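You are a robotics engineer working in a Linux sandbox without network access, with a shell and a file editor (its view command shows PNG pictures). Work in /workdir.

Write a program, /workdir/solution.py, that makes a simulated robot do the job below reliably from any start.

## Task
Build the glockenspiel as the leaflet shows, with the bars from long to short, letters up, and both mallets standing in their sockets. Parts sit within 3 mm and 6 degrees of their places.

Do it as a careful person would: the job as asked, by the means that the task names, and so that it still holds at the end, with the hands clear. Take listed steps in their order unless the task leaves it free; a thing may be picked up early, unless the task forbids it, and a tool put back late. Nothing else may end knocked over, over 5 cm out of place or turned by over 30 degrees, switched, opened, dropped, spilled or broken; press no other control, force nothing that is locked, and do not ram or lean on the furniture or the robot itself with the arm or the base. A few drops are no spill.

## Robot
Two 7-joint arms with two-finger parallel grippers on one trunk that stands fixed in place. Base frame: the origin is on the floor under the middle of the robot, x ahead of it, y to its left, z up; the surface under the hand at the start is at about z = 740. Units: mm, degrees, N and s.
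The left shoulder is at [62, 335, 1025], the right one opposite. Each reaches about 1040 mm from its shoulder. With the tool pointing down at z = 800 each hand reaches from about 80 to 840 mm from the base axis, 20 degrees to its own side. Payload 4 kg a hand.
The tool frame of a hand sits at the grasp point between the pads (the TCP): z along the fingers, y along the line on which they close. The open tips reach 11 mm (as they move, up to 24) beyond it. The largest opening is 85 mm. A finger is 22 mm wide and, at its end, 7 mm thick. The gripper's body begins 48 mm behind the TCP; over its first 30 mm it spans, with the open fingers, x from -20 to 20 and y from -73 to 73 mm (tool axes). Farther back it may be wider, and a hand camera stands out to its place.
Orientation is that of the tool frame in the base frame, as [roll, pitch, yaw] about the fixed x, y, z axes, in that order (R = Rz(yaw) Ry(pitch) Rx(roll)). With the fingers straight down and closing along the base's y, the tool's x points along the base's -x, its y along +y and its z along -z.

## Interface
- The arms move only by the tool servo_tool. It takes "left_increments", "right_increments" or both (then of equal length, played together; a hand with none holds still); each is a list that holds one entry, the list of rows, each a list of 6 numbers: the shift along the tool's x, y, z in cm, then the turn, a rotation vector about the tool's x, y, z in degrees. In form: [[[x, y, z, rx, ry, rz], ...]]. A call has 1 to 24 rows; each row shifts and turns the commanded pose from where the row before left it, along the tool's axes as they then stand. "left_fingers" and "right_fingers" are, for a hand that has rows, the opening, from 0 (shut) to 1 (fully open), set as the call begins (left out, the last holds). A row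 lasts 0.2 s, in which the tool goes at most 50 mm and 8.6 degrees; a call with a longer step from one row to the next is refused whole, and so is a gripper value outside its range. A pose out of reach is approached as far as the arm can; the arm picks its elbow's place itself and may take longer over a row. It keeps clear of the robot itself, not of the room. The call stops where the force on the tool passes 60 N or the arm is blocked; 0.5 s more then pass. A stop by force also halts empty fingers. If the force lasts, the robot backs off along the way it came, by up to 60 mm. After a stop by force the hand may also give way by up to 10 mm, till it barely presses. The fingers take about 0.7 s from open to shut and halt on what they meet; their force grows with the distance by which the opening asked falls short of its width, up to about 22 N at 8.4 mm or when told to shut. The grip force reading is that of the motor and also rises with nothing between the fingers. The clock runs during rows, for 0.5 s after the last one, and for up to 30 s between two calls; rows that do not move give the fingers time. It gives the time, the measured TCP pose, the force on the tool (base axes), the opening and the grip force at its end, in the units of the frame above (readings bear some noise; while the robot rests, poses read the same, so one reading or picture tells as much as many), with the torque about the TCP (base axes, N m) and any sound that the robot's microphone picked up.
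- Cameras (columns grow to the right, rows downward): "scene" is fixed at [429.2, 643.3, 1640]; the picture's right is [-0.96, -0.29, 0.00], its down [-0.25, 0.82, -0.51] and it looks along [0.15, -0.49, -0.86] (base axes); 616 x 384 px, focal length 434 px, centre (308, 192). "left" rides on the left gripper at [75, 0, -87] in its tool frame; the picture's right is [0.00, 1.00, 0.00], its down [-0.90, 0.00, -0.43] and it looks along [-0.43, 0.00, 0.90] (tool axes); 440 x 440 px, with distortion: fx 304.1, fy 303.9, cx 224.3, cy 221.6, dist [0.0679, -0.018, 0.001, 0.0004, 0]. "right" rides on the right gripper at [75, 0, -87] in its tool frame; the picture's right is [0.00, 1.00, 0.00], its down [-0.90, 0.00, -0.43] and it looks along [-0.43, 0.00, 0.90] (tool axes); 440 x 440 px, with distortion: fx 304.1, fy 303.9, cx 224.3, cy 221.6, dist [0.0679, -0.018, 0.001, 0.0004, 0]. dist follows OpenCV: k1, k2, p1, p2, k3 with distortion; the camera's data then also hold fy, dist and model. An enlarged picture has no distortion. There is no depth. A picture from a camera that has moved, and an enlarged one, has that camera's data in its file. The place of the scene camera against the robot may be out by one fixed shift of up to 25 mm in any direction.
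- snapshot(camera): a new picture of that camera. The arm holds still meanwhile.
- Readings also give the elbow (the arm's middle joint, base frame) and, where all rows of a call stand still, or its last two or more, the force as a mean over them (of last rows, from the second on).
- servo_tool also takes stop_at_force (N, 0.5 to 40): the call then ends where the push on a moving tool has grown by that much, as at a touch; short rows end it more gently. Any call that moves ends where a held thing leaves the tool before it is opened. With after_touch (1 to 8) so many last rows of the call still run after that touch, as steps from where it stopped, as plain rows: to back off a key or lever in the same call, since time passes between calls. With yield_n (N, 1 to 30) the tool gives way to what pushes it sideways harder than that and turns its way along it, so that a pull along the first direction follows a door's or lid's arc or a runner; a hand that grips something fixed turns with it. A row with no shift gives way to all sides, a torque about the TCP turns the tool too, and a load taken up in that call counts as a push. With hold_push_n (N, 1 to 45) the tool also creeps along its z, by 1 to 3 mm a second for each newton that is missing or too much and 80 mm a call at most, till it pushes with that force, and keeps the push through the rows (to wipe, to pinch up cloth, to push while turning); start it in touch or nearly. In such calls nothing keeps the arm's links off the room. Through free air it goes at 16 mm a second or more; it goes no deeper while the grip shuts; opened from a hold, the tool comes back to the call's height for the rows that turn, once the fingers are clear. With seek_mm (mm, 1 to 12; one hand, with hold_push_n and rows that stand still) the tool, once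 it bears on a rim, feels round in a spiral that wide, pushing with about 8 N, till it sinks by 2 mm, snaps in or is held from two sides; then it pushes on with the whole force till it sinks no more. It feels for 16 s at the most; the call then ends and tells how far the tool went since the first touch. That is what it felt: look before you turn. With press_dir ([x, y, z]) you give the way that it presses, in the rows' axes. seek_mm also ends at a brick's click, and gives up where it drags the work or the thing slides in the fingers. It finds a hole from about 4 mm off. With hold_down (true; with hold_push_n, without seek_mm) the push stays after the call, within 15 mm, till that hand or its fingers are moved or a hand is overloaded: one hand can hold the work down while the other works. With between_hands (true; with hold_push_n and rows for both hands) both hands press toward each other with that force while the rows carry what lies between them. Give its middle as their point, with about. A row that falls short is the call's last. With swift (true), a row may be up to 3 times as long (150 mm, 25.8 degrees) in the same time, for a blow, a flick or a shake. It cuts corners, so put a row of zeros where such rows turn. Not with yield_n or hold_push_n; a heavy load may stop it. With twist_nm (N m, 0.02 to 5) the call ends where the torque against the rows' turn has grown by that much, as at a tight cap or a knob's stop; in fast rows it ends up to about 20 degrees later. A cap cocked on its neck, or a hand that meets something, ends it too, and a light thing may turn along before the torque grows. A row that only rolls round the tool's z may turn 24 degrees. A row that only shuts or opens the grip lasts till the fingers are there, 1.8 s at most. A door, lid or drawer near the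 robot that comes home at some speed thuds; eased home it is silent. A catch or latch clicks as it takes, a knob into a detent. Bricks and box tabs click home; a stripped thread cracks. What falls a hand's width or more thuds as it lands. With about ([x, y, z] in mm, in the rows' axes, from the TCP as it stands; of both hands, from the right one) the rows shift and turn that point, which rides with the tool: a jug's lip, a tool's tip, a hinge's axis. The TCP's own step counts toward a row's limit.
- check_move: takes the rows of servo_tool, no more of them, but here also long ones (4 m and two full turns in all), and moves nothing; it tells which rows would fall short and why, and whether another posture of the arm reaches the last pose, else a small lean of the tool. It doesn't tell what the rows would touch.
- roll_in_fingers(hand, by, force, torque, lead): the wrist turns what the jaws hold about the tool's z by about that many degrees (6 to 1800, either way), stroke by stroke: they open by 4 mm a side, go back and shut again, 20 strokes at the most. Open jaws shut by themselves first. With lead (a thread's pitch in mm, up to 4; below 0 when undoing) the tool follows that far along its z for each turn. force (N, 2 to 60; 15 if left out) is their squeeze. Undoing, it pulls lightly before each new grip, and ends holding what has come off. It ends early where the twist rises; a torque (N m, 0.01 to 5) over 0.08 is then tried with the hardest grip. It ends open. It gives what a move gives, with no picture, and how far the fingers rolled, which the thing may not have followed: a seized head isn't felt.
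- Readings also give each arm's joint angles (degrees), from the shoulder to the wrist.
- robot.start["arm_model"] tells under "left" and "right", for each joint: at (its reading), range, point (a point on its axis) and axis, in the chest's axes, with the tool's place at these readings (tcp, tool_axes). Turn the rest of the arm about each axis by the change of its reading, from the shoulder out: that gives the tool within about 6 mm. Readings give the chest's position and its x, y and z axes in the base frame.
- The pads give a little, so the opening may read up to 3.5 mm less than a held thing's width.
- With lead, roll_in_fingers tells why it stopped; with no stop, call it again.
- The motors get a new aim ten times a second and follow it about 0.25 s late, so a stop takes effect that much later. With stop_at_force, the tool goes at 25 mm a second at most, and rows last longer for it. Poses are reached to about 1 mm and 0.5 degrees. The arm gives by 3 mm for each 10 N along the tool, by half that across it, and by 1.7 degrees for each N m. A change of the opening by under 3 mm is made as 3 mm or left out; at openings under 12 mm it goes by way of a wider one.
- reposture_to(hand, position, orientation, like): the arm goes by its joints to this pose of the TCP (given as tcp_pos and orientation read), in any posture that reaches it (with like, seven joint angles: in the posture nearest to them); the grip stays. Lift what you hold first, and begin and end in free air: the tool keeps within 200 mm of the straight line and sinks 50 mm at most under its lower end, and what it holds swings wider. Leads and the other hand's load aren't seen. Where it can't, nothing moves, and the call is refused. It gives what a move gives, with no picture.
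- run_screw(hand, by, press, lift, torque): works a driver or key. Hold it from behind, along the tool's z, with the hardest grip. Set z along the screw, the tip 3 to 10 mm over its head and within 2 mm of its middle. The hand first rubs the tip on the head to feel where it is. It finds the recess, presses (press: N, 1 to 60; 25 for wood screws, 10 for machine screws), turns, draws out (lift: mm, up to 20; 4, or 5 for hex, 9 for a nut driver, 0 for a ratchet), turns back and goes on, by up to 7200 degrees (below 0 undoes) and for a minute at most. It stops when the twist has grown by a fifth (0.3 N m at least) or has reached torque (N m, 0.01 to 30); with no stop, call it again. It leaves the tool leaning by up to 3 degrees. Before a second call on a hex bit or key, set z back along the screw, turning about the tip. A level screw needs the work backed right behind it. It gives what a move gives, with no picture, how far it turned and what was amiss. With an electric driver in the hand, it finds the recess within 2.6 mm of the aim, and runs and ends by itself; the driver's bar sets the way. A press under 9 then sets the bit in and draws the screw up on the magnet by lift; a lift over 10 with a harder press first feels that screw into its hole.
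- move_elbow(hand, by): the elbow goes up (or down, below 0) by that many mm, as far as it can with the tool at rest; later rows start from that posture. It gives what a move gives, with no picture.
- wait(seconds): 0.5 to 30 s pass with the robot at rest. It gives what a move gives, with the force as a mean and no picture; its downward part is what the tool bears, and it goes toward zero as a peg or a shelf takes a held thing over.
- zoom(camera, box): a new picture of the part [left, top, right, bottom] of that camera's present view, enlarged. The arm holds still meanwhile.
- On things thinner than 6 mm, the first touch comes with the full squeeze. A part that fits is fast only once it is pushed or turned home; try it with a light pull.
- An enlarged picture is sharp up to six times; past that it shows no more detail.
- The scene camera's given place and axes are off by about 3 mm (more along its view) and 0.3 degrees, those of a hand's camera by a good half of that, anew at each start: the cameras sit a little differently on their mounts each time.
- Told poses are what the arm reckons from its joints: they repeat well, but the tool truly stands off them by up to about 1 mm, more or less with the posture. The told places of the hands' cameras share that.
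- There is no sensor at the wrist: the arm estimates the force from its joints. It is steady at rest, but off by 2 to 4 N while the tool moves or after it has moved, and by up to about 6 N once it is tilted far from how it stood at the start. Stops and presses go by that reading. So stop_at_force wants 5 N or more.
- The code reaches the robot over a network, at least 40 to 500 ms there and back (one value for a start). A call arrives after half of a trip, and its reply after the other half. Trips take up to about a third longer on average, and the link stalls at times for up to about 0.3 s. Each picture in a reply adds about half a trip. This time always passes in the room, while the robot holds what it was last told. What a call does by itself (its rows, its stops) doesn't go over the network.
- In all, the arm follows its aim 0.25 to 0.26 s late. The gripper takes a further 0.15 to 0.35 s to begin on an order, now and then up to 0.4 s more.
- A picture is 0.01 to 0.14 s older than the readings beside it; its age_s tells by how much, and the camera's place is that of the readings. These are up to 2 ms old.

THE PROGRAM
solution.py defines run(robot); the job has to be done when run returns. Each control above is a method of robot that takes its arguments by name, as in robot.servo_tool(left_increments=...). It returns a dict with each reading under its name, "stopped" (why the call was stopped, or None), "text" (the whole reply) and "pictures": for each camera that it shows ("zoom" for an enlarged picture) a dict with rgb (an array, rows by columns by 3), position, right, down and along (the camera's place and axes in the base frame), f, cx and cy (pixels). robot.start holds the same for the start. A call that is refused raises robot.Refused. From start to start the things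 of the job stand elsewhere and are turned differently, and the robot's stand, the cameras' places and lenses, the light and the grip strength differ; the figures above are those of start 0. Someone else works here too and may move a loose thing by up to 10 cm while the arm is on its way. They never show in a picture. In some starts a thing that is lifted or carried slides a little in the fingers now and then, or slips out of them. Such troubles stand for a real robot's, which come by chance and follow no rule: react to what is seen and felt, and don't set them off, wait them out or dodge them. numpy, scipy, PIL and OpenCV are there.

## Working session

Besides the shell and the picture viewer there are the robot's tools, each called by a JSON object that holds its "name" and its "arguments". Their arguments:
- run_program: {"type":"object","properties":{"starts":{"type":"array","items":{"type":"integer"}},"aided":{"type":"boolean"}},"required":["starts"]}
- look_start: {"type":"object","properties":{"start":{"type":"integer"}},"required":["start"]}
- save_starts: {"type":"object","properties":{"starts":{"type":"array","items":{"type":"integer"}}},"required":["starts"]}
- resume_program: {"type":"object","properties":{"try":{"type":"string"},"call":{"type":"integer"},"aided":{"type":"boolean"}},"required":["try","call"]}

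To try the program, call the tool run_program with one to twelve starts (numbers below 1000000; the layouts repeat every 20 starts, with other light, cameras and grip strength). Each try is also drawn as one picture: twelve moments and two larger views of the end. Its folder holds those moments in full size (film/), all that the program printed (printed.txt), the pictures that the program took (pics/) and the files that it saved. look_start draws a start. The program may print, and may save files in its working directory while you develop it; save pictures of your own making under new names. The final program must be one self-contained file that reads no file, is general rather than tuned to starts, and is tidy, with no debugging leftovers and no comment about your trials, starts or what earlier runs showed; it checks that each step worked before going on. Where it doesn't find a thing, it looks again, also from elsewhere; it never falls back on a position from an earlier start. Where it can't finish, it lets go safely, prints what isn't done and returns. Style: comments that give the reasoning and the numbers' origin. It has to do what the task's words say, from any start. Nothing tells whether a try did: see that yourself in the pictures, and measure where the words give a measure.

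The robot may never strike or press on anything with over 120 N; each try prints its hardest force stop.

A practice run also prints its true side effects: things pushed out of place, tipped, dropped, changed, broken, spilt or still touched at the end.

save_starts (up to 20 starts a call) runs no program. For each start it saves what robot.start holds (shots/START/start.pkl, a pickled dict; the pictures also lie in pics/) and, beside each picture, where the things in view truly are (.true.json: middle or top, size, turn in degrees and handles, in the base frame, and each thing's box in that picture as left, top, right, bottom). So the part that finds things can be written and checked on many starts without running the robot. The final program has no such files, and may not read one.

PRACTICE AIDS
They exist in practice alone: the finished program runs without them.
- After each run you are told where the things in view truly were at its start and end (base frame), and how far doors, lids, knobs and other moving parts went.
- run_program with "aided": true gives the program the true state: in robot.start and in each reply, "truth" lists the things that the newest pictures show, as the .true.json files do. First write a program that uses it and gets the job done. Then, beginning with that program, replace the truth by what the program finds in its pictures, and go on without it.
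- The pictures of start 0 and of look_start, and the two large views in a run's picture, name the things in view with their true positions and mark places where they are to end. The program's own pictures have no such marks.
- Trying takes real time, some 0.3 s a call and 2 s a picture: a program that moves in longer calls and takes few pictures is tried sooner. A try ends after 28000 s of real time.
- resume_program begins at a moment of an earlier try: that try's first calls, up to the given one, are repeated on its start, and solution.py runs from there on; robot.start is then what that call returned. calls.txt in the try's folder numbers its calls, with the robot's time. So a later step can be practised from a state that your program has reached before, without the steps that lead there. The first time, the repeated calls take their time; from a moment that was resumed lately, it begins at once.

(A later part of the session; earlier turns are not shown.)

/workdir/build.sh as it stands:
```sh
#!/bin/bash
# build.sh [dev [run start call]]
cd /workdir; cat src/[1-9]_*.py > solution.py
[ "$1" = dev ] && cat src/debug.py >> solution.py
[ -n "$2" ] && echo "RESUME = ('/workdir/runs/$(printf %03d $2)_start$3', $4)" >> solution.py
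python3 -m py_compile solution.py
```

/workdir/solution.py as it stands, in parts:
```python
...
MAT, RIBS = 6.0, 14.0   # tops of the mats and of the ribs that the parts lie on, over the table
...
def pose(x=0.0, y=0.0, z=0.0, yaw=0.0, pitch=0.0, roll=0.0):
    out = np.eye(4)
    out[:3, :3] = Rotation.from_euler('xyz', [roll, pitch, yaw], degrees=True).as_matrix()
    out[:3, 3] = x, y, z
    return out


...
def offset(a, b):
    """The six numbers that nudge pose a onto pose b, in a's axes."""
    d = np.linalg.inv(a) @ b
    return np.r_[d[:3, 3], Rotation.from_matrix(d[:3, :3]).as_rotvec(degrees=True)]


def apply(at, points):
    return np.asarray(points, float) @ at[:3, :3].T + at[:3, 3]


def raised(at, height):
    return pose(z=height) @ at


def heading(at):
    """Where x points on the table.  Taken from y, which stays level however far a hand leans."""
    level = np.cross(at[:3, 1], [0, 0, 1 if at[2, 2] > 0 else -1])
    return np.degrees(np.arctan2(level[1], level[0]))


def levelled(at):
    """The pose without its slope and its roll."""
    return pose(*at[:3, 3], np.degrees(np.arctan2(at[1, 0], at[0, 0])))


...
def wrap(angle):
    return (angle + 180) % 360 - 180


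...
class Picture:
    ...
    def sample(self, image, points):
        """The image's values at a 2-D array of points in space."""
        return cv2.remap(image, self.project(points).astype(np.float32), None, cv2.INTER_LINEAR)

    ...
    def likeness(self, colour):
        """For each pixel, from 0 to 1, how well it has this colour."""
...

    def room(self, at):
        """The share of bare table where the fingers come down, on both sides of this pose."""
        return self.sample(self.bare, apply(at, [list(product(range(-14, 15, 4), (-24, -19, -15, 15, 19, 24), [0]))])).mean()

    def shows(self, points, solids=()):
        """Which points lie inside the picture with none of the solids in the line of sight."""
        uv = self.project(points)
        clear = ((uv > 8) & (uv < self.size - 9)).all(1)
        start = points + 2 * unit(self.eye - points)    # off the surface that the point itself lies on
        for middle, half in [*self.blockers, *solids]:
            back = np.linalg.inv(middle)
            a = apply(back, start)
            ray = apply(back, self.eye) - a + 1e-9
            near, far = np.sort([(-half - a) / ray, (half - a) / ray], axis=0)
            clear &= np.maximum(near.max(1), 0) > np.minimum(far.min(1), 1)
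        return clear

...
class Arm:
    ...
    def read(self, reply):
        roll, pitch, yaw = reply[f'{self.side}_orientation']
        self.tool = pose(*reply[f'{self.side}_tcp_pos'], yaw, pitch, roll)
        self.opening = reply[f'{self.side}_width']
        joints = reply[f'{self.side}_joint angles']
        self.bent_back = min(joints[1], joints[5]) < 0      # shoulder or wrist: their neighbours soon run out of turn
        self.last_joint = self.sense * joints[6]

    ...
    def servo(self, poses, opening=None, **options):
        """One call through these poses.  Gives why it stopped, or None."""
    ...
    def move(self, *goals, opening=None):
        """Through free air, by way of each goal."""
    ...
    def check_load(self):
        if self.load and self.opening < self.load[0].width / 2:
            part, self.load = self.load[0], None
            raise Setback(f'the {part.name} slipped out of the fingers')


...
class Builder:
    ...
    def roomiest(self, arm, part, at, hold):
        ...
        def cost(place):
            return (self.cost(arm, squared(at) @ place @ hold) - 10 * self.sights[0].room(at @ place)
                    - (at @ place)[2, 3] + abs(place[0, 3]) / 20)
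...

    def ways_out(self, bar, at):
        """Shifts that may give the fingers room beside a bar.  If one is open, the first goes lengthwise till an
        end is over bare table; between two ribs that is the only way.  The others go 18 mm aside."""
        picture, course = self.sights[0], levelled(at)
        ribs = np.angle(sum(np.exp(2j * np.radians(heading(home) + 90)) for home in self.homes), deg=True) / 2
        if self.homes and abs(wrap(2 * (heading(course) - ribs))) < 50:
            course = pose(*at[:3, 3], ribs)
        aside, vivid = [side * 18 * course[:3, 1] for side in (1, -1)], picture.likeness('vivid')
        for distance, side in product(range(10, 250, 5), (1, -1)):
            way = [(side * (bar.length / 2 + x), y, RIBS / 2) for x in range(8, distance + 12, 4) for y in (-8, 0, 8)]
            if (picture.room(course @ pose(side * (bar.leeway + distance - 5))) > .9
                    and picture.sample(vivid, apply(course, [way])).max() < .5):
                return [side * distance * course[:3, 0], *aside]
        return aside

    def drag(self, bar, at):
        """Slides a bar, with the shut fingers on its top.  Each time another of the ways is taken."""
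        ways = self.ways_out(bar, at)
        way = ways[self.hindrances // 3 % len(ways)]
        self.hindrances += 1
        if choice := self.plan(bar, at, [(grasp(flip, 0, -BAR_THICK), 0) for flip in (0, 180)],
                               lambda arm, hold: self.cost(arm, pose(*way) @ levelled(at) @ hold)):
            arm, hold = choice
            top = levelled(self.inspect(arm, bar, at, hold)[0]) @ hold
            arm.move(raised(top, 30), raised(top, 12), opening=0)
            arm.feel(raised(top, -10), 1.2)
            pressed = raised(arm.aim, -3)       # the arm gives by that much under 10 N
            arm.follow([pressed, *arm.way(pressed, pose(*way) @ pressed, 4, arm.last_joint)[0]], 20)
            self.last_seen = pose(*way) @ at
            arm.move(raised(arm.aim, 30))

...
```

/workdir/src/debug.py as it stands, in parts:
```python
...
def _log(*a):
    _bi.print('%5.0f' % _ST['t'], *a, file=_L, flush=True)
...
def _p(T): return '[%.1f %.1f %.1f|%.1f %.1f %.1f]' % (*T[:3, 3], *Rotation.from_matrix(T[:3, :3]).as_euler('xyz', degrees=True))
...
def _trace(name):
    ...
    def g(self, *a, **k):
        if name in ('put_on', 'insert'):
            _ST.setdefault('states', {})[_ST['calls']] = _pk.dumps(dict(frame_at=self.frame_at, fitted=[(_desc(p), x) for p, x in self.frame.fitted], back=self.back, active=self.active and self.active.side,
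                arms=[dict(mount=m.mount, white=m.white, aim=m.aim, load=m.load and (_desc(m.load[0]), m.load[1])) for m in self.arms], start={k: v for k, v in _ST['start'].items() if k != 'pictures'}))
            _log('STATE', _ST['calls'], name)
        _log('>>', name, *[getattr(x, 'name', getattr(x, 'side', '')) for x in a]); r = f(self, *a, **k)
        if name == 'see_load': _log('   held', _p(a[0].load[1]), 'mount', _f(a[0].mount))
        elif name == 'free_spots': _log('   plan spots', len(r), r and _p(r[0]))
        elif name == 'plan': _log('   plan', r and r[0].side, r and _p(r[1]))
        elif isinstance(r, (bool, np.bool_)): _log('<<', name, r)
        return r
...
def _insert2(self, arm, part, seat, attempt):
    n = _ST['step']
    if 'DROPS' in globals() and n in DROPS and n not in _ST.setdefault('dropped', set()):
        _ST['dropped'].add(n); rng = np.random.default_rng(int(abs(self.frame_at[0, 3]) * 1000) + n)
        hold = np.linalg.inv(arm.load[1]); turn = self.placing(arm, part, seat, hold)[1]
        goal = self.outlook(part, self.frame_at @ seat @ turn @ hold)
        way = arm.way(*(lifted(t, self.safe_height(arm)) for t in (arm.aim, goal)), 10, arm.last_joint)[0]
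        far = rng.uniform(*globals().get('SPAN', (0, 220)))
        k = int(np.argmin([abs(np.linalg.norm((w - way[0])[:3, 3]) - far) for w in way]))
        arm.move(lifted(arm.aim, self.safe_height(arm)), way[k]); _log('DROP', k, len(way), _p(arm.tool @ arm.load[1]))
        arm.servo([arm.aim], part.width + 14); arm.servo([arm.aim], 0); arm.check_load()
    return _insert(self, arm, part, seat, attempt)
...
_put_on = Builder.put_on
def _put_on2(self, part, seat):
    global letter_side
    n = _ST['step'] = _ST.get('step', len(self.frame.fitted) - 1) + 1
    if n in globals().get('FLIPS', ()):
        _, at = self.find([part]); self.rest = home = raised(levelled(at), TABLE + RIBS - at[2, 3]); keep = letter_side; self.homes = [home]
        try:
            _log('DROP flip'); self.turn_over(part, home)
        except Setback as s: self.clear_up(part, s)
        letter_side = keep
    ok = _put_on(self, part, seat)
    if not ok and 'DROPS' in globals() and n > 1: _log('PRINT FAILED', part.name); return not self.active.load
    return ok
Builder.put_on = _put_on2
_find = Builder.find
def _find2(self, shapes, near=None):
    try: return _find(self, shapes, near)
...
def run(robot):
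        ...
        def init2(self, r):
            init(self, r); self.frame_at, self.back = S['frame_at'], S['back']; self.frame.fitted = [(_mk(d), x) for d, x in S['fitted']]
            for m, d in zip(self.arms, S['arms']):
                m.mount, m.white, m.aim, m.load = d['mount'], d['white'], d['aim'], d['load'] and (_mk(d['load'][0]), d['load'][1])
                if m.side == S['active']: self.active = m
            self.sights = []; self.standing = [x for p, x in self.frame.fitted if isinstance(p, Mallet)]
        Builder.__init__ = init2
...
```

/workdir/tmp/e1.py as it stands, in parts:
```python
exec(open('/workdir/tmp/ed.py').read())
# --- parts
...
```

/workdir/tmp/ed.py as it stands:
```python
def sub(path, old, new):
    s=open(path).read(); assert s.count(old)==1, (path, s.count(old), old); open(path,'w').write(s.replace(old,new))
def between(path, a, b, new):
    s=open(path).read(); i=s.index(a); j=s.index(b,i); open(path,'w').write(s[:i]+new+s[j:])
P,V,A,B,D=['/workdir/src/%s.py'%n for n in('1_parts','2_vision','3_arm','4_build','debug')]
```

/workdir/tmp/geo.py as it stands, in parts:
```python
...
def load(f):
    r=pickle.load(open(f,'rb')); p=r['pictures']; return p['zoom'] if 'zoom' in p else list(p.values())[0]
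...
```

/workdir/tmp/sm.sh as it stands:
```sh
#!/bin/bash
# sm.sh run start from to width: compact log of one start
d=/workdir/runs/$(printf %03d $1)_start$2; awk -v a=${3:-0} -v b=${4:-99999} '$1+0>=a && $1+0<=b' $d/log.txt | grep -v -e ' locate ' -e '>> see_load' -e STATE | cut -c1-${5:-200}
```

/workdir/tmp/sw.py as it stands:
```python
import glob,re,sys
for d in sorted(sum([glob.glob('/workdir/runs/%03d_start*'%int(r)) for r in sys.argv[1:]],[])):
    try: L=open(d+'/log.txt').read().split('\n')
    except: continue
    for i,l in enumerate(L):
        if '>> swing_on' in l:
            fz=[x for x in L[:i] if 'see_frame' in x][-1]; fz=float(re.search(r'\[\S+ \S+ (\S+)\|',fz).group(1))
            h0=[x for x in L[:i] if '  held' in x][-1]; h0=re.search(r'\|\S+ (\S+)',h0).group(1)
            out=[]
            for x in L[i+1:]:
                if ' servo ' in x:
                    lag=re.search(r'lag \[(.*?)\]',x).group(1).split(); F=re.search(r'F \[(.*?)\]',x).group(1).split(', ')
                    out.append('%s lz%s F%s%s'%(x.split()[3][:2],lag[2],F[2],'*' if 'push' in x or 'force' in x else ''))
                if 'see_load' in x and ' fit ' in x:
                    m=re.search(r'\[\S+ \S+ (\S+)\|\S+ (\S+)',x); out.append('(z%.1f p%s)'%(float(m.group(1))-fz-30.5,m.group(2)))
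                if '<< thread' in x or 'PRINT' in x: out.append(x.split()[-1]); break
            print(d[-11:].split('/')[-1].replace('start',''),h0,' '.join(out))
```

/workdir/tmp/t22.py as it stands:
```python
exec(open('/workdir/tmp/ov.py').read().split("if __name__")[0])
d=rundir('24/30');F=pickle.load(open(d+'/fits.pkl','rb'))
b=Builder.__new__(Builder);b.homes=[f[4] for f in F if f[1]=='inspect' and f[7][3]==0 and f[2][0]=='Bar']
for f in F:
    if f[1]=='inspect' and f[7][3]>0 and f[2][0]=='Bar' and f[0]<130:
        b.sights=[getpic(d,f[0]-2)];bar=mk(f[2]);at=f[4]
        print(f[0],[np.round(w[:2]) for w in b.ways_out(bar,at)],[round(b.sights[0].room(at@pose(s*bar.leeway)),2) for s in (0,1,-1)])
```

```bash
cd /workdir && cat > tmp/e2.py <<'E'
exec(open('/workdir/tmp/ed.py').read())
between(B,"    def ways_out(self","    def drag(self",'''    def ways_out(self, bar, at):
        """Shifts that may give the fingers room beside a bar: 18 mm to either side.  But between two ribs there
        is never enough, so a bar that lies along them first goes lengthwise, till an end is over bare table."""
        aside = [side * 18 * levelled(at)[:3, 1] for side in (1, -1)]
        ribs = 90 + np.angle(sum(np.exp(2j * np.radians(heading(home))) for home in self.homes), deg=True) / 2
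        if abs(wrap(2 * (heading(at) - ribs))) < 50:
            picture, course = self.sights[0], pose(*at[:3, 3], ribs)
            vivid = picture.likeness('vivid')
            for distance, side in product(range(10, 250, 5), (1, -1)):
                way = [(side * (bar.length / 2 + x), y, RIBS / 2) for x in range(8, distance + 12, 4) for y in (-8, 0, 8)]
                if (picture.has_room(course @ pose(side * (bar.leeway + distance - 12)))
                        and picture.sample(vivid, apply(course, [way])).max() < .5):
                    return [side * distance * course[:3, 0], *aside]
        return aside

''')
between(V,"    def room(self, at):","    def shows(",'''    def has_room(self, at):
        """Whether the fingers come down on bare table on both sides of this pose, allowing for some shade."""
        tips = list(product(range(-14, 15, 4), (-24, -19, -15, 15, 19, 24), [0]))
        return self.sample(self.bare, apply(at, [tips])).mean() > .7

''')
sub(B,"self.sights[0].room(at @ place)","self.sights[0].has_room(at @ place)")
sub(D,"back=self.back, active","back=self.back, homes=self.homes, active")
sub(D,"m.mount, m.white, m.aim, m.load = d['mount'], d['white'], d['aim'],","m.mount, m.white, m.aim, m.load = d['mount'], d['white'], d['aim'] if np.abs(offset(d['aim'], m.tool)).max() < 3 else m.tool,")
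sub(D,"            self.sights = [];","            self.homes = S.get('homes') or [f[4] for f in _pk.load(open(RESUME[0] + '/fits.pkl', 'rb')) if f[1] == 'inspect' and f[7][3] == 0 and f[2][0] == 'Bar']\n            self.sights = [];")
# harness: pull a seated rail up again; drop a bar along the ribs
sub(D,"_find = Builder.find\n","""_thread = Builder.thread
def _thread2(self, arm, goal, attempt):
    down = _thread(self, arm, goal, attempt)
    if down and attempt == 0 and _ST['step'] in globals().get('PULLS', ()):
        _log('DROP pull'); arm.move(raised(arm.aim, 6) @ pose(1, 1, roll=2)); return False
    return down
Builder.thread = _thread2
_find = Builder.find
""")
sub(D,"        _ST['dropped'].add(n); rng","""        if 'TURNS' in globals():
            rng = np.random.default_rng(int(abs(self.frame_at[0, 3]) * 1000) + n); _ST['dropped'].add(n)
            arm.move(pose(*rng.uniform(-15, 15, 2), 15) @ arm.aim @ pose(yaw=rng.uniform(*TURNS) * np.sign(arm.last_joint))); _log('DROP', _p(arm.tool @ arm.load[1]))
            arm.servo([arm.aim], part.width + 14); arm.servo([arm.aim], 0); arm.check_load()
        _ST['dropped'].add(n); rng""")
sub(D,"    ok = _put_on(self, part, seat)\n","    if n >= globals().get('STOP', 99): return False\n    ok = _put_on(self, part, seat)\n")
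E
python3 tmp/e2.py; sed -i 's/round(b.sights\[0\].room(at@pose(s\*bar.leeway)),2)/int(b.sights[0].has_room(at@pose(s*bar.leeway)))/' tmp/t22.py; python3 tmp/t22.py | tail -5;  tmp/sm.sh 24 30 925 936 120 | grep -e servo -e look;  ./build.sh dev 24 30 368; echo "STOP = 13" >> solution.py
```

```text
112 [array([  2., -55.]), array([16.,  8.]), array([-16.,  -8.])] [0, 0, 0]
117 [array([  2., -65.]), array([17.,  6.]), array([-17.,  -6.])] [0, 0, 0]
121 [array([  2., -60.]), array([17.,  6.]), array([-17.,  -6.])] [0, 0, 0]
125 [array([  2., -60.]), array([17.,  6.]), array([-17.,  -6.])] [0, 0, 0]
128 [array([  2., -60.]), array([17.,  5.]), array([-17.,  -5.])] [0, 0, 0]
  925 servo 470 follow l 6 [549.3 202.8 779.7|179.9 -1.2 108.9] lag [-0.11 0.16 -0.36 -0.10 -0.01 -0.17] w 34.0 F [-1.2,
  927 servo 471 follow l 7 [549.3 202.8 776.3|179.9 -1.2 108.9] lag [-0.18 0.16 -6.96 -0.10 -0.01 -0.17] w 34.0 F [-1.8,
  928 servo 472 move l 1 [549.0 202.8 777.8|179.8 -1.2 108.9] lag [-0.05 -0.13 0.00 -0.20 -0.01 -0.17] w 34.0 F [-1.6, 1
  929 servo 473 grip l 1 [549.1 202.8 777.9|179.8 -1.2 108.4] lag [-0.07 -0.01 -0.10 -0.17 -0.01 0.37] w 0.0 F [-2.1, 1.
  930 servo 474 grip l 1 [549.1 202.8 777.9|179.8 -1.2 108.4] lag [-0.07 -0.01 -0.10 -0.17 -0.01 0.37] w 10.0 F [-2.0, 1
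  934 servo 475 move l 17 [520.1 -59.2 1045.4|-179.8 0.0 -0.2] lag [-1.25 0.32 0.22 0.20 0.00 0.20] w 85.2 F [-0.9, 0.5,
  934 look 122 left [520.1 -59.2 1045.4|-179.8 0.0 -0.2] 85.2
```

{"name": "resume_program", "arguments": {"try": "024_start30", "call": 475, "aided": true}}

```text
start 30: the program ran to its end; ended at 1131 s after 110 calls; force stops 0; side effects: none; picture: runs/025_start30/film.png
truly, at the start (base frame, mm): glockenspiel frame middle [499.0, -63.0, 763.0], turned 96.0 degrees; pin rail middle [428.0, -324.0, 768.0], turned 1.0 degrees; pin rail middle [429.0, -374.0, 768.0], turned 1.0 degrees; long red chime bar middle [545.0, 261.0, 756.0], turned -88.0 degrees; long orange chime bar middle [381.0, 256.0, 756.0], turned -88.0 degrees; long yellow chime bar middle [344.0, -273.0, 756.0], turned -89.0 degrees; long green chime bar middle [384.0, 156.0, 756.0], turned -88.0 degrees; teal chime bar middle [542.0, 361.0, 756.0], turned -88.0 degrees; blue chime bar middle [378.0, 356.0, 756.0], turned -88.0 degrees; purple chime bar middle [548.0, 161.0, 756.0], turned -88.0 degrees; short red chime bar middle [382.0, 206.0, 756.0], turned -88.0 degrees; short orange chime bar middle [543.0, 311.0, 756.0], turned -88.0 degrees; short yellow chime bar middle [379.0, 306.0, 756.0], turned -88.0 degrees; short green chime bar middle [546.0, 211.0, 756.0], turned -88.0 degrees; wooden mallet middle [427.0, -426.0, 757.0], turned -89.0 degrees; wooden mallet middle [428.0, -471.0, 757.0], turned -89.0 degrees
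truly, at the end (base frame, mm): glockenspiel frame middle [498.0, -63.0, 763.0], turned 96.0 degrees; pin rail middle [492.0, -64.0, 784.0], turned 93.0 degrees; pin rail middle [550.0, -57.0, 784.0], turned 99.0 degrees; long red chime bar middle [534.0, -182.0, 786.0], turned 96.0 degrees; long orange chime bar middle [532.0, -158.0, 786.0], turned 97.0 degrees; long yellow chime bar middle [530.0, -134.0, 786.0], turned 97.0 degrees; long green chime bar middle [527.0, -109.0, 786.0], turned 97.0 degrees; teal chime bar middle [524.0, -85.0, 786.0], turned 96.0 degrees; blue chime bar middle [521.0, -60.0, 786.0], turned 96.0 degrees; purple chime bar middle [519.0, -36.0, 786.0], turned 97.0 degrees; short red chime bar middle [516.0, -12.0, 786.0], turned 97.0 degrees; short orange chime bar middle [513.0, 13.0, 786.0], turned 97.0 degrees; short yellow chime bar middle [510.0, 37.0, 786.0], turned 96.0 degrees; short green chime bar middle [509.0, 62.0, 786.0], turned 96.0 degrees; wooden mallet middle [427.0, -426.0, 757.0], turned -89.0 degrees; wooden mallet middle [428.0, -471.0, 757.0], turned -89.0 degrees
the fingers missed the 80 mm green bar
the fingers missed the 80 mm green bar
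Not put on: mallet, mallet
```

```bash
cd /workdir && ls runs | tail -3 && tail -3 solution.py && tmp/sm.sh 25 30 0 99999 170 | grep -E 'PRINT|>> (drag|shift|lay_down|insert)|inspect 80|grip|follow l 2[0-9]|follow l 1[0-9]' | sed 's/ moved.*//; s/ q \[.*\] ey -\?[0-9]*//' | head -50
```

```text
024_start34
024_start40
025_start30
    _pk.dump(_FITS, open('fits.pkl', 'wb')); _pk.dump(_ST.get('states'), open('states.pkl', 'wb')); _log('real', _time.time() - t0)
RESUME = ('/workdir/runs/024_start30', 368)
STOP = 13
  988 >> shift 80 mm green bar  
  995   fit 14 inspect 80 mm green bar q=0.86 [548.5 201.5 748.2|-1.1 -1.4 -71.3]
 1002 servo 408 grip l 1 [548.0 202.6 777.8|179.9 -1.3 -71.2] lag [-0.43 0.04 -0.00 -0.08 -0.05 -0.13] w 0.0 F [-1.1, -0.6, 1.0]  
 1002 PRINT the fingers missed the 80 mm green bar
 1003 servo 409 grip l 1 [548.0 202.6 777.7|179.9 -1.3 -71.2] lag [-0.43 0.04 0.10 -0.08 -0.05 -0.13] w 10.0 F [-1.1, -0.6, 1.1]  
 1012 >> shift 80 mm green bar  
 1020   fit 18 inspect 80 mm green bar q=0.86 [548.7 201.7 747.6|-0.3 -0.6 -71.2]
 1027 servo 422 grip l 1 [557.4 177.3 777.2|179.8 -0.6 -71.3] lag [0.16 -0.34 0.46 -0.16 -0.01 0.10] w 0.0 F [-1.1, 1.3, 1.8]  
 1027 PRINT the fingers missed the 80 mm green bar
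 1028 servo 423 grip l 1 [557.4 177.3 777.2|179.8 -0.6 -71.3] lag [0.16 -0.34 0.46 -0.16 -0.01 0.10] w 10.0 F [-1.1, 1.2, 1.8]  
 1038 >> drag 80 mm green bar 
 1045   fit 22 inspect 80 mm green bar q=0.89 [548.8 201.8 747.6|-0.2 -0.9 -71.3]
 1050 servo 433 follow l 19 [549.0 201.1 773.2|179.9 0.2 -71.1] lag [0.71 0.04 -7.53 -0.10 -0.20 -0.22] w 0.0 F [-2.0, 0.4, 0.3] sto
 1054 servo 434 follow l 17 [551.8 141.8 773.0|-179.8 0.2 -71.1] lag [-0.29 -1.26 -2.80 0.21 -0.19 -0.20] w 0.0 F [-0.7, 1.4, 6.8] 
 1061 >> shift 80 mm green bar  
 1068   fit 25 inspect 80 mm green bar q=0.95 [551.4 143.5 746.1|-0.2 -0.1 -71.6]
 1076 servo 445 grip l 1 [559.1 119.2 767.2|-179.9 -0.1 -71.5] lag [-0.45 0.38 -0.03 0.10 -0.03 -0.05] w 20.1 F [1.2, 0.9, 0.1]  
 1078 >> lay_down left 
 1088 servo 450 grip l 1 [369.3 -270.3 776.8|-179.9 0.0 1.1] lag [0.00 -0.10 0.10 0.10 0.03 0.17] w 30.4 F [-0.1, 0.3, 1.4]  
 1102   fit 28 inspect 80 mm green bar q=0.92 [343.0 -270.3 754.2|-0.0 0.0 1.1]
 1108 servo 461 grip l 1 [342.6 -270.6 772.7|-179.9 0.0 -178.8] lag [0.36 -0.30 0.37 0.10 -0.00 -0.09] w 20.1 F [-0.4, -0.3, 2.1]  
 1110 >> insert left 80 mm green bar  
 1125 servo 474 grip l 1 [509.3 62.2 813.0|-179.9 -0.8 6.2] lag [0.26 -0.02 0.10 0.10 -0.26 0.15] w 29.9 F [0.2, -0.1, 2.4]  
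 1127 PRINT Not put on: mallet, mallet
```

```bash
cd /workdir && ./build.sh dev && echo "PULLS = {0, 1}; DROPS = {3, 5, 7, 9, 10, 11, 12}; TURNS = (35, 100); STOP = 13" >> solution.py && python3 -m py_compile solution.py
```

```text
(no output)
```

{"name": "run_program", "arguments": {"starts": [31,30,3,16], "aided": true}}

```text
start 31: the program ran to its end; ended at 1553 s after 842 calls; force stops 0; side effects: none; picture: runs/026_start31/film.png
truly, at the start (base frame, mm): glockenspiel frame middle [437.0, 47.0, 763.0], turned 120.0 degrees; pin rail middle [484.0, -219.0, 768.0], turned 176.0 degrees; pin rail middle [436.0, -273.0, 768.0], turned 0.0 degrees; long red chime bar middle [537.0, 368.0, 756.0], turned -93.0 degrees; long orange chime bar middle [373.0, 376.0, 756.0], turned -93.0 degrees; long yellow chime bar middle [355.0, -169.0, 756.0], turned -90.0 degrees; long green chime bar middle [368.0, 276.0, 756.0], turned -93.0 degrees; teal chime bar middle [542.0, 468.0, 756.0], turned -93.0 degrees; blue chime bar middle [378.0, 476.0, 756.0], turned -93.0 degrees; purple chime bar middle [532.0, 268.0, 756.0], turned -93.0 degrees; short red chime bar middle [371.0, 326.0, 756.0], turned -93.0 degrees; short orange chime bar middle [539.0, 418.0, 756.0], turned -93.0 degrees; short yellow chime bar middle [376.0, 426.0, 756.0], turned -93.0 degrees; short green chime bar middle [534.0, 318.0, 756.0], turned -93.0 degrees; wooden mallet middle [433.0, -325.0, 757.0], turned -90.0 degrees; wooden mallet middle [433.0, -370.0, 757.0], turned -90.0 degrees
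truly, at the end (base frame, mm): glockenspiel frame middle [434.0, 50.0, 763.0], turned 120.0 degrees; pin rail middle [478.0, 76.0, 784.0], turned 123.0 degrees; pin rail middle [428.0, 47.0, 784.0], turned 117.0 degrees; long red chime bar middle [515.0, -45.0, 786.0], turned 120.0 degrees; long orange chime bar middle [503.0, -24.0, 786.0], turned 120.0 degrees; long yellow chime bar middle [491.0, -2.0, 786.0], turned 120.0 degrees; long green chime bar middle [478.0, 19.0, 786.0], turned 120.0 degrees; teal chime bar middle [465.0, 40.0, 786.0], turned 120.0 degrees; blue chime bar middle [453.0, 61.0, 786.0], turned 120.0 degrees; purple chime bar middle [441.0, 82.0, 786.0], turned 120.0 degrees; short red chime bar middle [429.0, 104.0, 786.0], turned 120.0 degrees; short orange chime bar middle [417.0, 125.0, 786.0], turned 120.0 degrees; short yellow chime bar middle [404.0, 146.0, 786.0], turned 120.0 degrees; short green chime bar middle [392.0, 167.0, 786.0], turned 120.0 degrees; wooden mallet middle [433.0, -325.0, 757.0], turned -90.0 degrees; wooden mallet middle [433.0, -370.0, 757.0], turned -90.0 degrees
the 125 mm orange bar slipped out of the fingers
the 125 mm orange bar no longer lies where it was seen
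the 115 mm green bar slipped out of the fingers
the fingers missed the 115 mm green bar
something is in the way of the fingers at the 115 mm green bar
the fingers missed the 115 mm green bar
the 105 mm blue bar slipped out of the fingers
the 95 mm red bar slipped out of the fingers
the 90 mm orange bar slipped out of the fingers
the 90 mm orange bar slipped out of the fingers
something is in the way of the fingers at the 90 mm orange bar
something is in the way of the fingers at the 90 mm orange bar
the 85 mm yellow bar slipped out of the fingers
the 85 mm yellow bar slipped out of the fingers
the left arm refused a posture: it found no way there; nothing moved
the 80 mm green bar slipped out of the fingers
something is in the way of the fingers at the 80 mm green bar
something is in the way of the fingers at the 80 mm green bar
Not put on: mallet, mallet

start 30: the program ran to its end; ended at 1719 s after 906 calls; force stops 1, the hardest at 60 N; side effects: none; picture: runs/026_start30/film.png
truly, at the start (base frame, mm): glockenspiel frame middle [499.0, -63.0, 763.0], turned 96.0 degrees; pin rail middle [428.0, -324.0, 768.0], turned 1.0 degrees; pin rail middle [429.0, -374.0, 768.0], turned 1.0 degrees; long red chime bar middle [545.0, 261.0, 756.0], turned -88.0 degrees; long orange chime bar middle [381.0, 256.0, 756.0], turned -88.0 degrees; long yellow chime bar middle [344.0, -273.0, 756.0], turned -89.0 degrees; long green chime bar middle [384.0, 156.0, 756.0], turned -88.0 degrees; teal chime bar middle [542.0, 361.0, 756.0], turned -88.0 degrees; blue chime bar middle [378.0, 356.0, 756.0], turned -88.0 degrees; purple chime bar middle [548.0, 161.0, 756.0], turned -88.0 degrees; short red chime bar middle [382.0, 206.0, 756.0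], turned -88.0 degrees; short orange chime bar middle [543.0, 311.0, 756.0], turned -88.0 degrees; short yellow chime bar middle [379.0, 306.0, 756.0], turned -88.0 degrees; short green chime bar middle [546.0, 211.0, 756.0], turned -88.0 degrees; wooden mallet middle [427.0, -426.0, 757.0], turned -89.0 degrees; wooden mallet middle [428.0, -471.0, 757.0], turned -89.0 degrees
truly, at the end (base frame, mm): glockenspiel frame middle [497.0, -71.0, 763.0], turned 96.0 degrees; pin rail middle [491.0, -72.0, 784.0], turned 92.0 degrees; pin rail middle [548.0, -67.0, 784.0], turned 99.0 degrees; long red chime bar middle [531.0, -191.0, 786.0], turned 96.0 degrees; long orange chime bar middle [529.0, -167.0, 786.0], turned 95.0 degrees; long yellow chime bar middle [527.0, -142.0, 786.0], turned 96.0 degrees; long green chime bar middle [524.0, -117.0, 786.0], turned 96.0 degrees; teal chime bar middle [521.0, -94.0, 786.0], turned 95.0 degrees; blue chime bar middle [520.0, -69.0, 786.0], turned 95.0 degrees; purple chime bar middle [516.0, -45.0, 786.0], turned 95.0 degrees; short red chime bar middle [515.0, -20.0, 786.0], turned 96.0 degrees; short orange chime bar middle [512.0, 4.0, 786.0], turned 96.0 degrees; short yellow chime bar middle [510.0, 28.0, 786.0], turned 95.0 degrees; short green chime bar middle [507.0, 52.0, 786.0], turned 96.0 degrees; wooden mallet middle [427.0, -426.0, 757.0], turned -89.0 degrees; wooden mallet middle [428.0, -471.0, 757.0], turned -89.0 degrees
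the 125 mm orange bar slipped out of the fingers
the 115 mm green bar slipped out of the fingers
the 105 mm blue bar slipped out of the fingers
the 105 mm blue bar no longer lies where it was seen
the fingers missed the 105 mm blue bar
the fingers missed the 105 mm blue bar
the fingers missed the 105 mm blue bar
the 105 mm blue bar slipped out of the fingers
something is in the way of the fingers at the 105 mm blue bar
the fingers missed the 105 mm blue bar
something is in the way of the fingers at the 105 mm blue bar
something is in the way of the fingers at the 105 mm blue bar
the 95 mm red bar slipped out of the fingers
the 90 mm orange bar slipped out of the fingers
something is in the way of the fingers at the 90 mm orange bar
something is in the way of the fingers at the 90 mm orange bar
the 85 mm yellow bar slipped out of the fingers
the 80 mm green bar slipped out of the fingers
something is in the way of the fingers at the 80 mm green bar
the fingers missed the 80 mm green bar
something is in the way of the fingers at the 80 mm green bar
the fingers missed the 80 mm green bar
Not put on: mallet, mallet

start 3: the program ran to its end; ended at 1580 s after 842 calls; force stops 0; side effects: none; picture: runs/026_start3/film.png
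truly, at the start (base frame, mm): glockenspiel frame middle [555.0, 53.0, 763.0], turned 90.0 degrees; pin rail middle [505.0, -218.0, 768.0], turned 0.0 degrees; pin rail middle [505.0, -268.0, 768.0], turned 0.0 degrees; long red chime bar middle [587.0, 362.0, 756.0], turned -91.0 degrees; long orange chime bar middle [423.0, 364.0, 756.0], turned -91.0 degrees; long yellow chime bar middle [423.0, -165.0, 756.0], turned -90.0 degrees; long green chime bar middle [422.0, 264.0, 756.0], turned -91.0 degrees; teal chime bar middle [589.0, 462.0, 756.0], turned -91.0 degrees; blue chime bar middle [425.0, 464.0, 756.0], turned -91.0 degrees; purple chime bar middle [586.0, 262.0, 756.0], turned -91.0 degrees; short red chime bar middle [423.0, 314.0, 756.0], turned -91.0 degrees; short orange chime bar middle [588.0, 412.0, 756.0], turned -91.0 degrees; short yellow chime bar middle [424.0, 414.0, 756.0], turned -91.0 degrees; short green chime bar middle [587.0, 312.0, 756.0], turned -91.0 degrees; wooden mallet middle [502.0, -321.0, 757.0], turned -90.0 degrees; wooden mallet middle [502.0, -366.0, 757.0], turned -90.0 degrees
truly, at the end (base frame, mm): glockenspiel frame middle [555.0, 50.0, 763.0], turned 89.0 degrees; pin rail middle [606.0, 49.0, 784.0], turned -88.0 degrees; pin rail middle [548.0, 50.0, 784.0], turned -94.0 degrees; long red chime bar middle [576.0, -73.0, 786.0], turned 89.0 degrees; long orange chime bar middle [576.0, -49.0, 786.0], turned 89.0 degrees; long yellow chime bar middle [577.0, -24.0, 786.0], turned 89.0 degrees; long green chime bar middle [577.0, 0.0, 786.0], turned 89.0 degrees; teal chime bar middle [576.0, 24.0, 786.0], turned 89.0 degrees; blue chime bar middle [577.0, 49.0, 786.0], turned 89.0 degrees; purple chime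 bar middle [577.0, 74.0, 786.0], turned 90.0 degrees; short red chime bar middle [578.0, 98.0, 786.0], turned 89.0 degrees; short orange chime bar middle [578.0, 123.0, 786.0], turned 89.0 degrees; short yellow chime bar middle [578.0, 147.0, 786.0], turned 89.0 degrees; short green chime bar middle [579.0, 172.0, 786.0], turned 90.0 degrees; wooden mallet middle [502.0, -321.0, 757.0], turned -90.0 degrees; wooden mallet middle [502.0, -366.0, 757.0], turned -90.0 degrees
the 125 mm orange bar slipped out of the fingers
the 115 mm green bar slipped out of the fingers
the 105 mm blue bar slipped out of the fingers
the 95 mm red bar slipped out of the fingers
the fingers missed the 95 mm red bar
the fingers missed the 95 mm red bar
the 90 mm orange bar slipped out of the fingers
something is in the way of the fingers at the 90 mm orange bar
something is in the way of the fingers at the 90 mm orange bar
the 85 mm yellow bar slipped out of the fingers
something is in the way of the fingers at the 85 mm yellow bar
something is in the way of the fingers at the 85 mm yellow bar
something is in the way of the fingers at the 85 mm yellow bar
something is in the way of the fingers at the 85 mm yellow bar
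something is in the way of the fingers at the 85 mm yellow bar
something is in the way of the fingers at the 85 mm yellow bar
something is in the way of the fingers at the 85 mm yellow bar
something is in the way of the fingers at the 85 mm yellow bar
something is in the way of the fingers at the 85 mm yellow bar
the 80 mm green bar slipped out of the fingers
something is in the way of the fingers at the 80 mm green bar
the fingers missed the 80 mm green bar
Not put on: mallet, mallet

start 16: the program ran to its end; ended at 1244 s after 634 calls; force stops 0; side effects: none; picture: runs/026_start16/film.png
truly, at the start (base frame, mm): glockenspiel frame middle [523.0, -27.0, 763.0], turned -154.0 degrees; pin rail middle [512.0, -301.0, 768.0], turned -6.0 degrees; pin rail middle [507.0, -351.0, 768.0], turned -6.0 degrees; long red chime bar middle [587.0, 265.0, 756.0], turned -90.0 degrees; long orange chime bar middle [423.0, 265.0, 756.0], turned -90.0 degrees; long yellow chime bar middle [436.0, -240.0, 756.0], turned -96.0 degrees; long green chime bar middle [423.0, 165.0, 756.0], turned -90.0 degrees; teal chime bar middle [587.0, 365.0, 756.0], turned -90.0 degrees; blue chime bar middle [423.0, 365.0, 756.0], turned -90.0 degrees; purple chime bar middle [587.0, 165.0, 756.0], turned -90.0 degrees; short red chime bar middle [423.0, 215.0, 756.0], turned -90.0 degrees; short orange chime bar middle [587.0, 315.0, 756.0], turned -90.0 degrees; short yellow chime bar middle [423.0, 315.0, 756.0], turned -90.0 degrees; short green chime bar middle [587.0, 215.0, 756.0], turned -90.0 degrees; wooden mallet middle [499.0, -403.0, 757.0], turned -96.0 degrees; wooden mallet middle [494.0, -447.0, 757.0], turned -96.0 degrees
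truly, at the end (base frame, mm): glockenspiel frame middle [525.0, -28.0, 763.0], turned -154.0 degrees; pin rail middle [502.0, 18.0, 784.0], turned 29.0 degrees; pin rail middle [528.0, -34.0, 784.0], turned 23.0 degrees; long red chime bar middle [626.0, 46.0, 786.0], turned -154.0 degrees; long orange chime bar middle [603.0, 35.0, 786.0], turned -153.0 degrees; long yellow chime bar middle [580.0, 25.0, 786.0], turned -154.0 degrees; long green chime bar middle [559.0, 14.0, 786.0], turned -153.0 degrees; teal chime bar middle [537.0, 2.0, 786.0], turned -154.0 degrees; blue chime bar middle [515.0, -8.0, 786.0], turned -154.0 degrees; purple chime bar middle [493.0, -19.0, 786.0], turned -154.0 degrees; short red chime bar middle [471.0, -30.0, 786.0], turned -154.0 degrees; short orange chime bar middle [449.0, -40.0, 786.0], turned -154.0 degrees; short yellow chime bar middle [426.0, -51.0, 786.0], turned -154.0 degrees; short green chime bar middle [405.0, -61.0, 786.0], turned -153.0 degrees; wooden mallet middle [499.0, -403.0, 757.0], turned -96.0 degrees; wooden mallet middle [494.0, -447.0, 757.0], turned -96.0 degrees
the 125 mm orange bar slipped out of the fingers
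the 125 mm orange bar no longer lies where it was seen
the 115 mm green bar slipped out of the fingers
the 105 mm blue bar slipped out of the fingers
the 95 mm red bar slipped out of the fingers
the 90 mm orange bar slipped out of the fingers
the 85 mm yellow bar slipped out of the fingers
the 80 mm green bar slipped out of the fingers
the fingers missed the 80 mm green bar
something is in the way of the fingers at the 80 mm green bar
Not put on: mallet, mallet
```

```bash
cd /workdir && for s in 31 30 3 16; do echo "== $s"; grep -E 'DROP pull|<< lift False' runs/026_start$s/log.txt | tr '\n' ';'; echo; done; python3 tmp/sw.py 26 | grep -v -E '^\S+ \S+ fo \S+ \S+ \([^)]*\) fo \S+ \S+ \([^)]*\) True' | cut -c1-220; grep -n -E '60 N|blocked' runs/026_start30/log.txt | cut -c1-260; grep -n -B12 'refused a posture' runs/026_start31/log.txt | sed 's/ moved.*//; s/ lag.*F/ F/' | cut -c1-170
```

```text
== 31
   86 DROP pull;  171 DROP pull;
== 30
   87 DROP pull;  100 << lift False;  233 DROP pull;  246 << lift False;
== 3
   90 DROP pull;  175 DROP pull;
== 16
   96 DROP pull;  187 DROP pull;
693:  640 servo 304 grip l 1 [396.9 400.2 770.6|179.7 9.1 61.2] lag [-0.00 0.29 -1.41 -0.19 -0.12 0.33] w 0.0 F [-1.8, 0.1, 5.2] q [21, 49, 58, 121, -59, 56, 14] ey 221 stopped in row 1 (left hand): the force on the tool passed its limit at 60 N (the readings 
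1485- 1249 servo 676 follow l 7 [509.1 422.8 777.2|180.0 -0.1 -2.5] F [-1.3, 0.2, 3.5] q [15, 47, 43, 104, -44, 46, 53] ey 251 stopped in row 7 (left hand): the force on 
1486- 1250 servo 677 move l 1 [509.1 422.6 778.2|-179.9 -0.1 -2.5] F [-1.2, -0.3, 1.5] q [16, 47, 43, 104, -44, 46, 53] ey 250  
1487- 1252 servo 678 grip l 1 [509.1 422.7 778.1|180.0 -0.1 -2.5] F [-1.6, -0.5, 1.6] q [16, 47, 43, 104, -44, 46, 53] ey 250  
1488- 1252 >> lift left
1489- 1253 servo 679 move l 2 [509.3 422.9 823.5|-179.9 -0.1 -2.5] F [-1.2, 0.0, 1.2] q [18, 42, 47, 103, -39, 51, 49] ey 246  
1490- 1253 << lift True
1491- 1253 look 190 left [509.3 422.9 823.5|-179.9 -0.1 -2.5] 19.8
1492- 1253 >> see_load left 
1493- 1253   fit 190 see_load 85 mm yellow bar q=0.89 [539.4 422.0 798.4|0.1 0.5 -2.7]
1494- 1253    held [30.1 -0.3 25.1|180.0 -0.6 0.2] mount [0.00 0.01 0.43]
1495- 1256 servo 681 move l 9 [470.6 460.3 1060.1|-180.0 0.2 0.0] F [-0.4, -1.0, 0.3] q [22, 23, 60, 85, -20, 83, 38] ey 271  
1496- 1257 servo 683 move r 2 [470.0 -459.8 1071.0|179.9 -0.1 -27.1] F [0.3, -2.7, 1.4] q [-1, 16, 22, 83, -6, 81, -3] ey -339  
1497: 1262 PRINT the left arm refused a posture: it found no way there; nothing
```

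```bash
cd /workdir && t=$(grep 'put_on 85' runs/026_start3/log.txt | awk '{print $1}'); t2=$(grep 'put_on 80' runs/026_start3/log.txt | awk '{print $1}'); tmp/sm.sh 26 3 $t $t2 150 | grep -E 'PRINT|>> (drag|lay_down|insert)|inspect 85.*q=' | sed 's/ moved.*//; s/something is in the way.*/WAY/; s/85 mm yellow bar//'
```

```text
 1026   fit 136 inspect  q=0.98 [430.8 418.6 754.4|-0.0 -0.0 -0.4]
 1039 PRINT the  slipped out of the fingers
 1058   fit 141 inspect  q=1.00 [421.4 412.7 744.7|-4.7 -0.3 83.7]
 1062 PRINT WAY
 1079   fit 145 inspect  q=1.00 [421.0 413.1 745.1|-0.2 0.0 83.6]
 1084 PRINT WAY
 1094 >> drag  
 1102   fit 149 inspect  q=1.00 [421.3 411.8 744.1|-0.1 -0.7 83.6]
 1124   fit 152 inspect  q=1.00 [421.5 462.5 744.7|0.2 0.2 84.4]
 1128 PRINT WAY
 1146   fit 156 inspect  q=1.00 [421.7 462.5 744.4|0.4 0.5 84.4]
 1151 PRINT WAY
 1161 >> drag  
 1168   fit 160 inspect  q=0.98 [421.3 462.5 744.2|0.3 0.7 84.4]
 1189   fit 163 inspect  q=1.00 [407.0 464.7 744.9|0.3 0.3 87.9]
 1193 PRINT WAY
 1212   fit 167 inspect  q=1.00 [407.0 464.8 745.0|0.1 0.8 88.0]
 1217 PRINT WAY
 1227 >> drag  
 1234   fit 171 inspect  q=1.00 [407.1 464.0 743.8|-0.1 -1.2 88.0]
 1255   fit 174 inspect  q=1.00 [423.4 464.4 745.5|-0.8 -0.3 87.8]
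 1260 PRINT WAY
 1278   fit 178 inspect  q=1.00 [423.5 464.5 745.3|-1.9 -0.1 87.8]
 1283 PRINT WAY
 1293 >> drag  
 1301   fit 182 inspect  q=1.00 [423.6 462.0 746.1|-3.6 0.4 87.8]
 1321   fit 185 inspect  q=1.00 [424.3 474.5 744.7|-5.3 0.0 88.0]
 1326 PRINT WAY
 1343   fit 189 inspect  q=1.00 [423.8 474.6 745.0|-0.7 0.1 88.0]
 1351 >> lay_down left 
 1373   fit 192 inspect  q=0.98 [428.3 421.5 753.9|-0.0 -0.0 0.0]
 1382 >> insert left   
```

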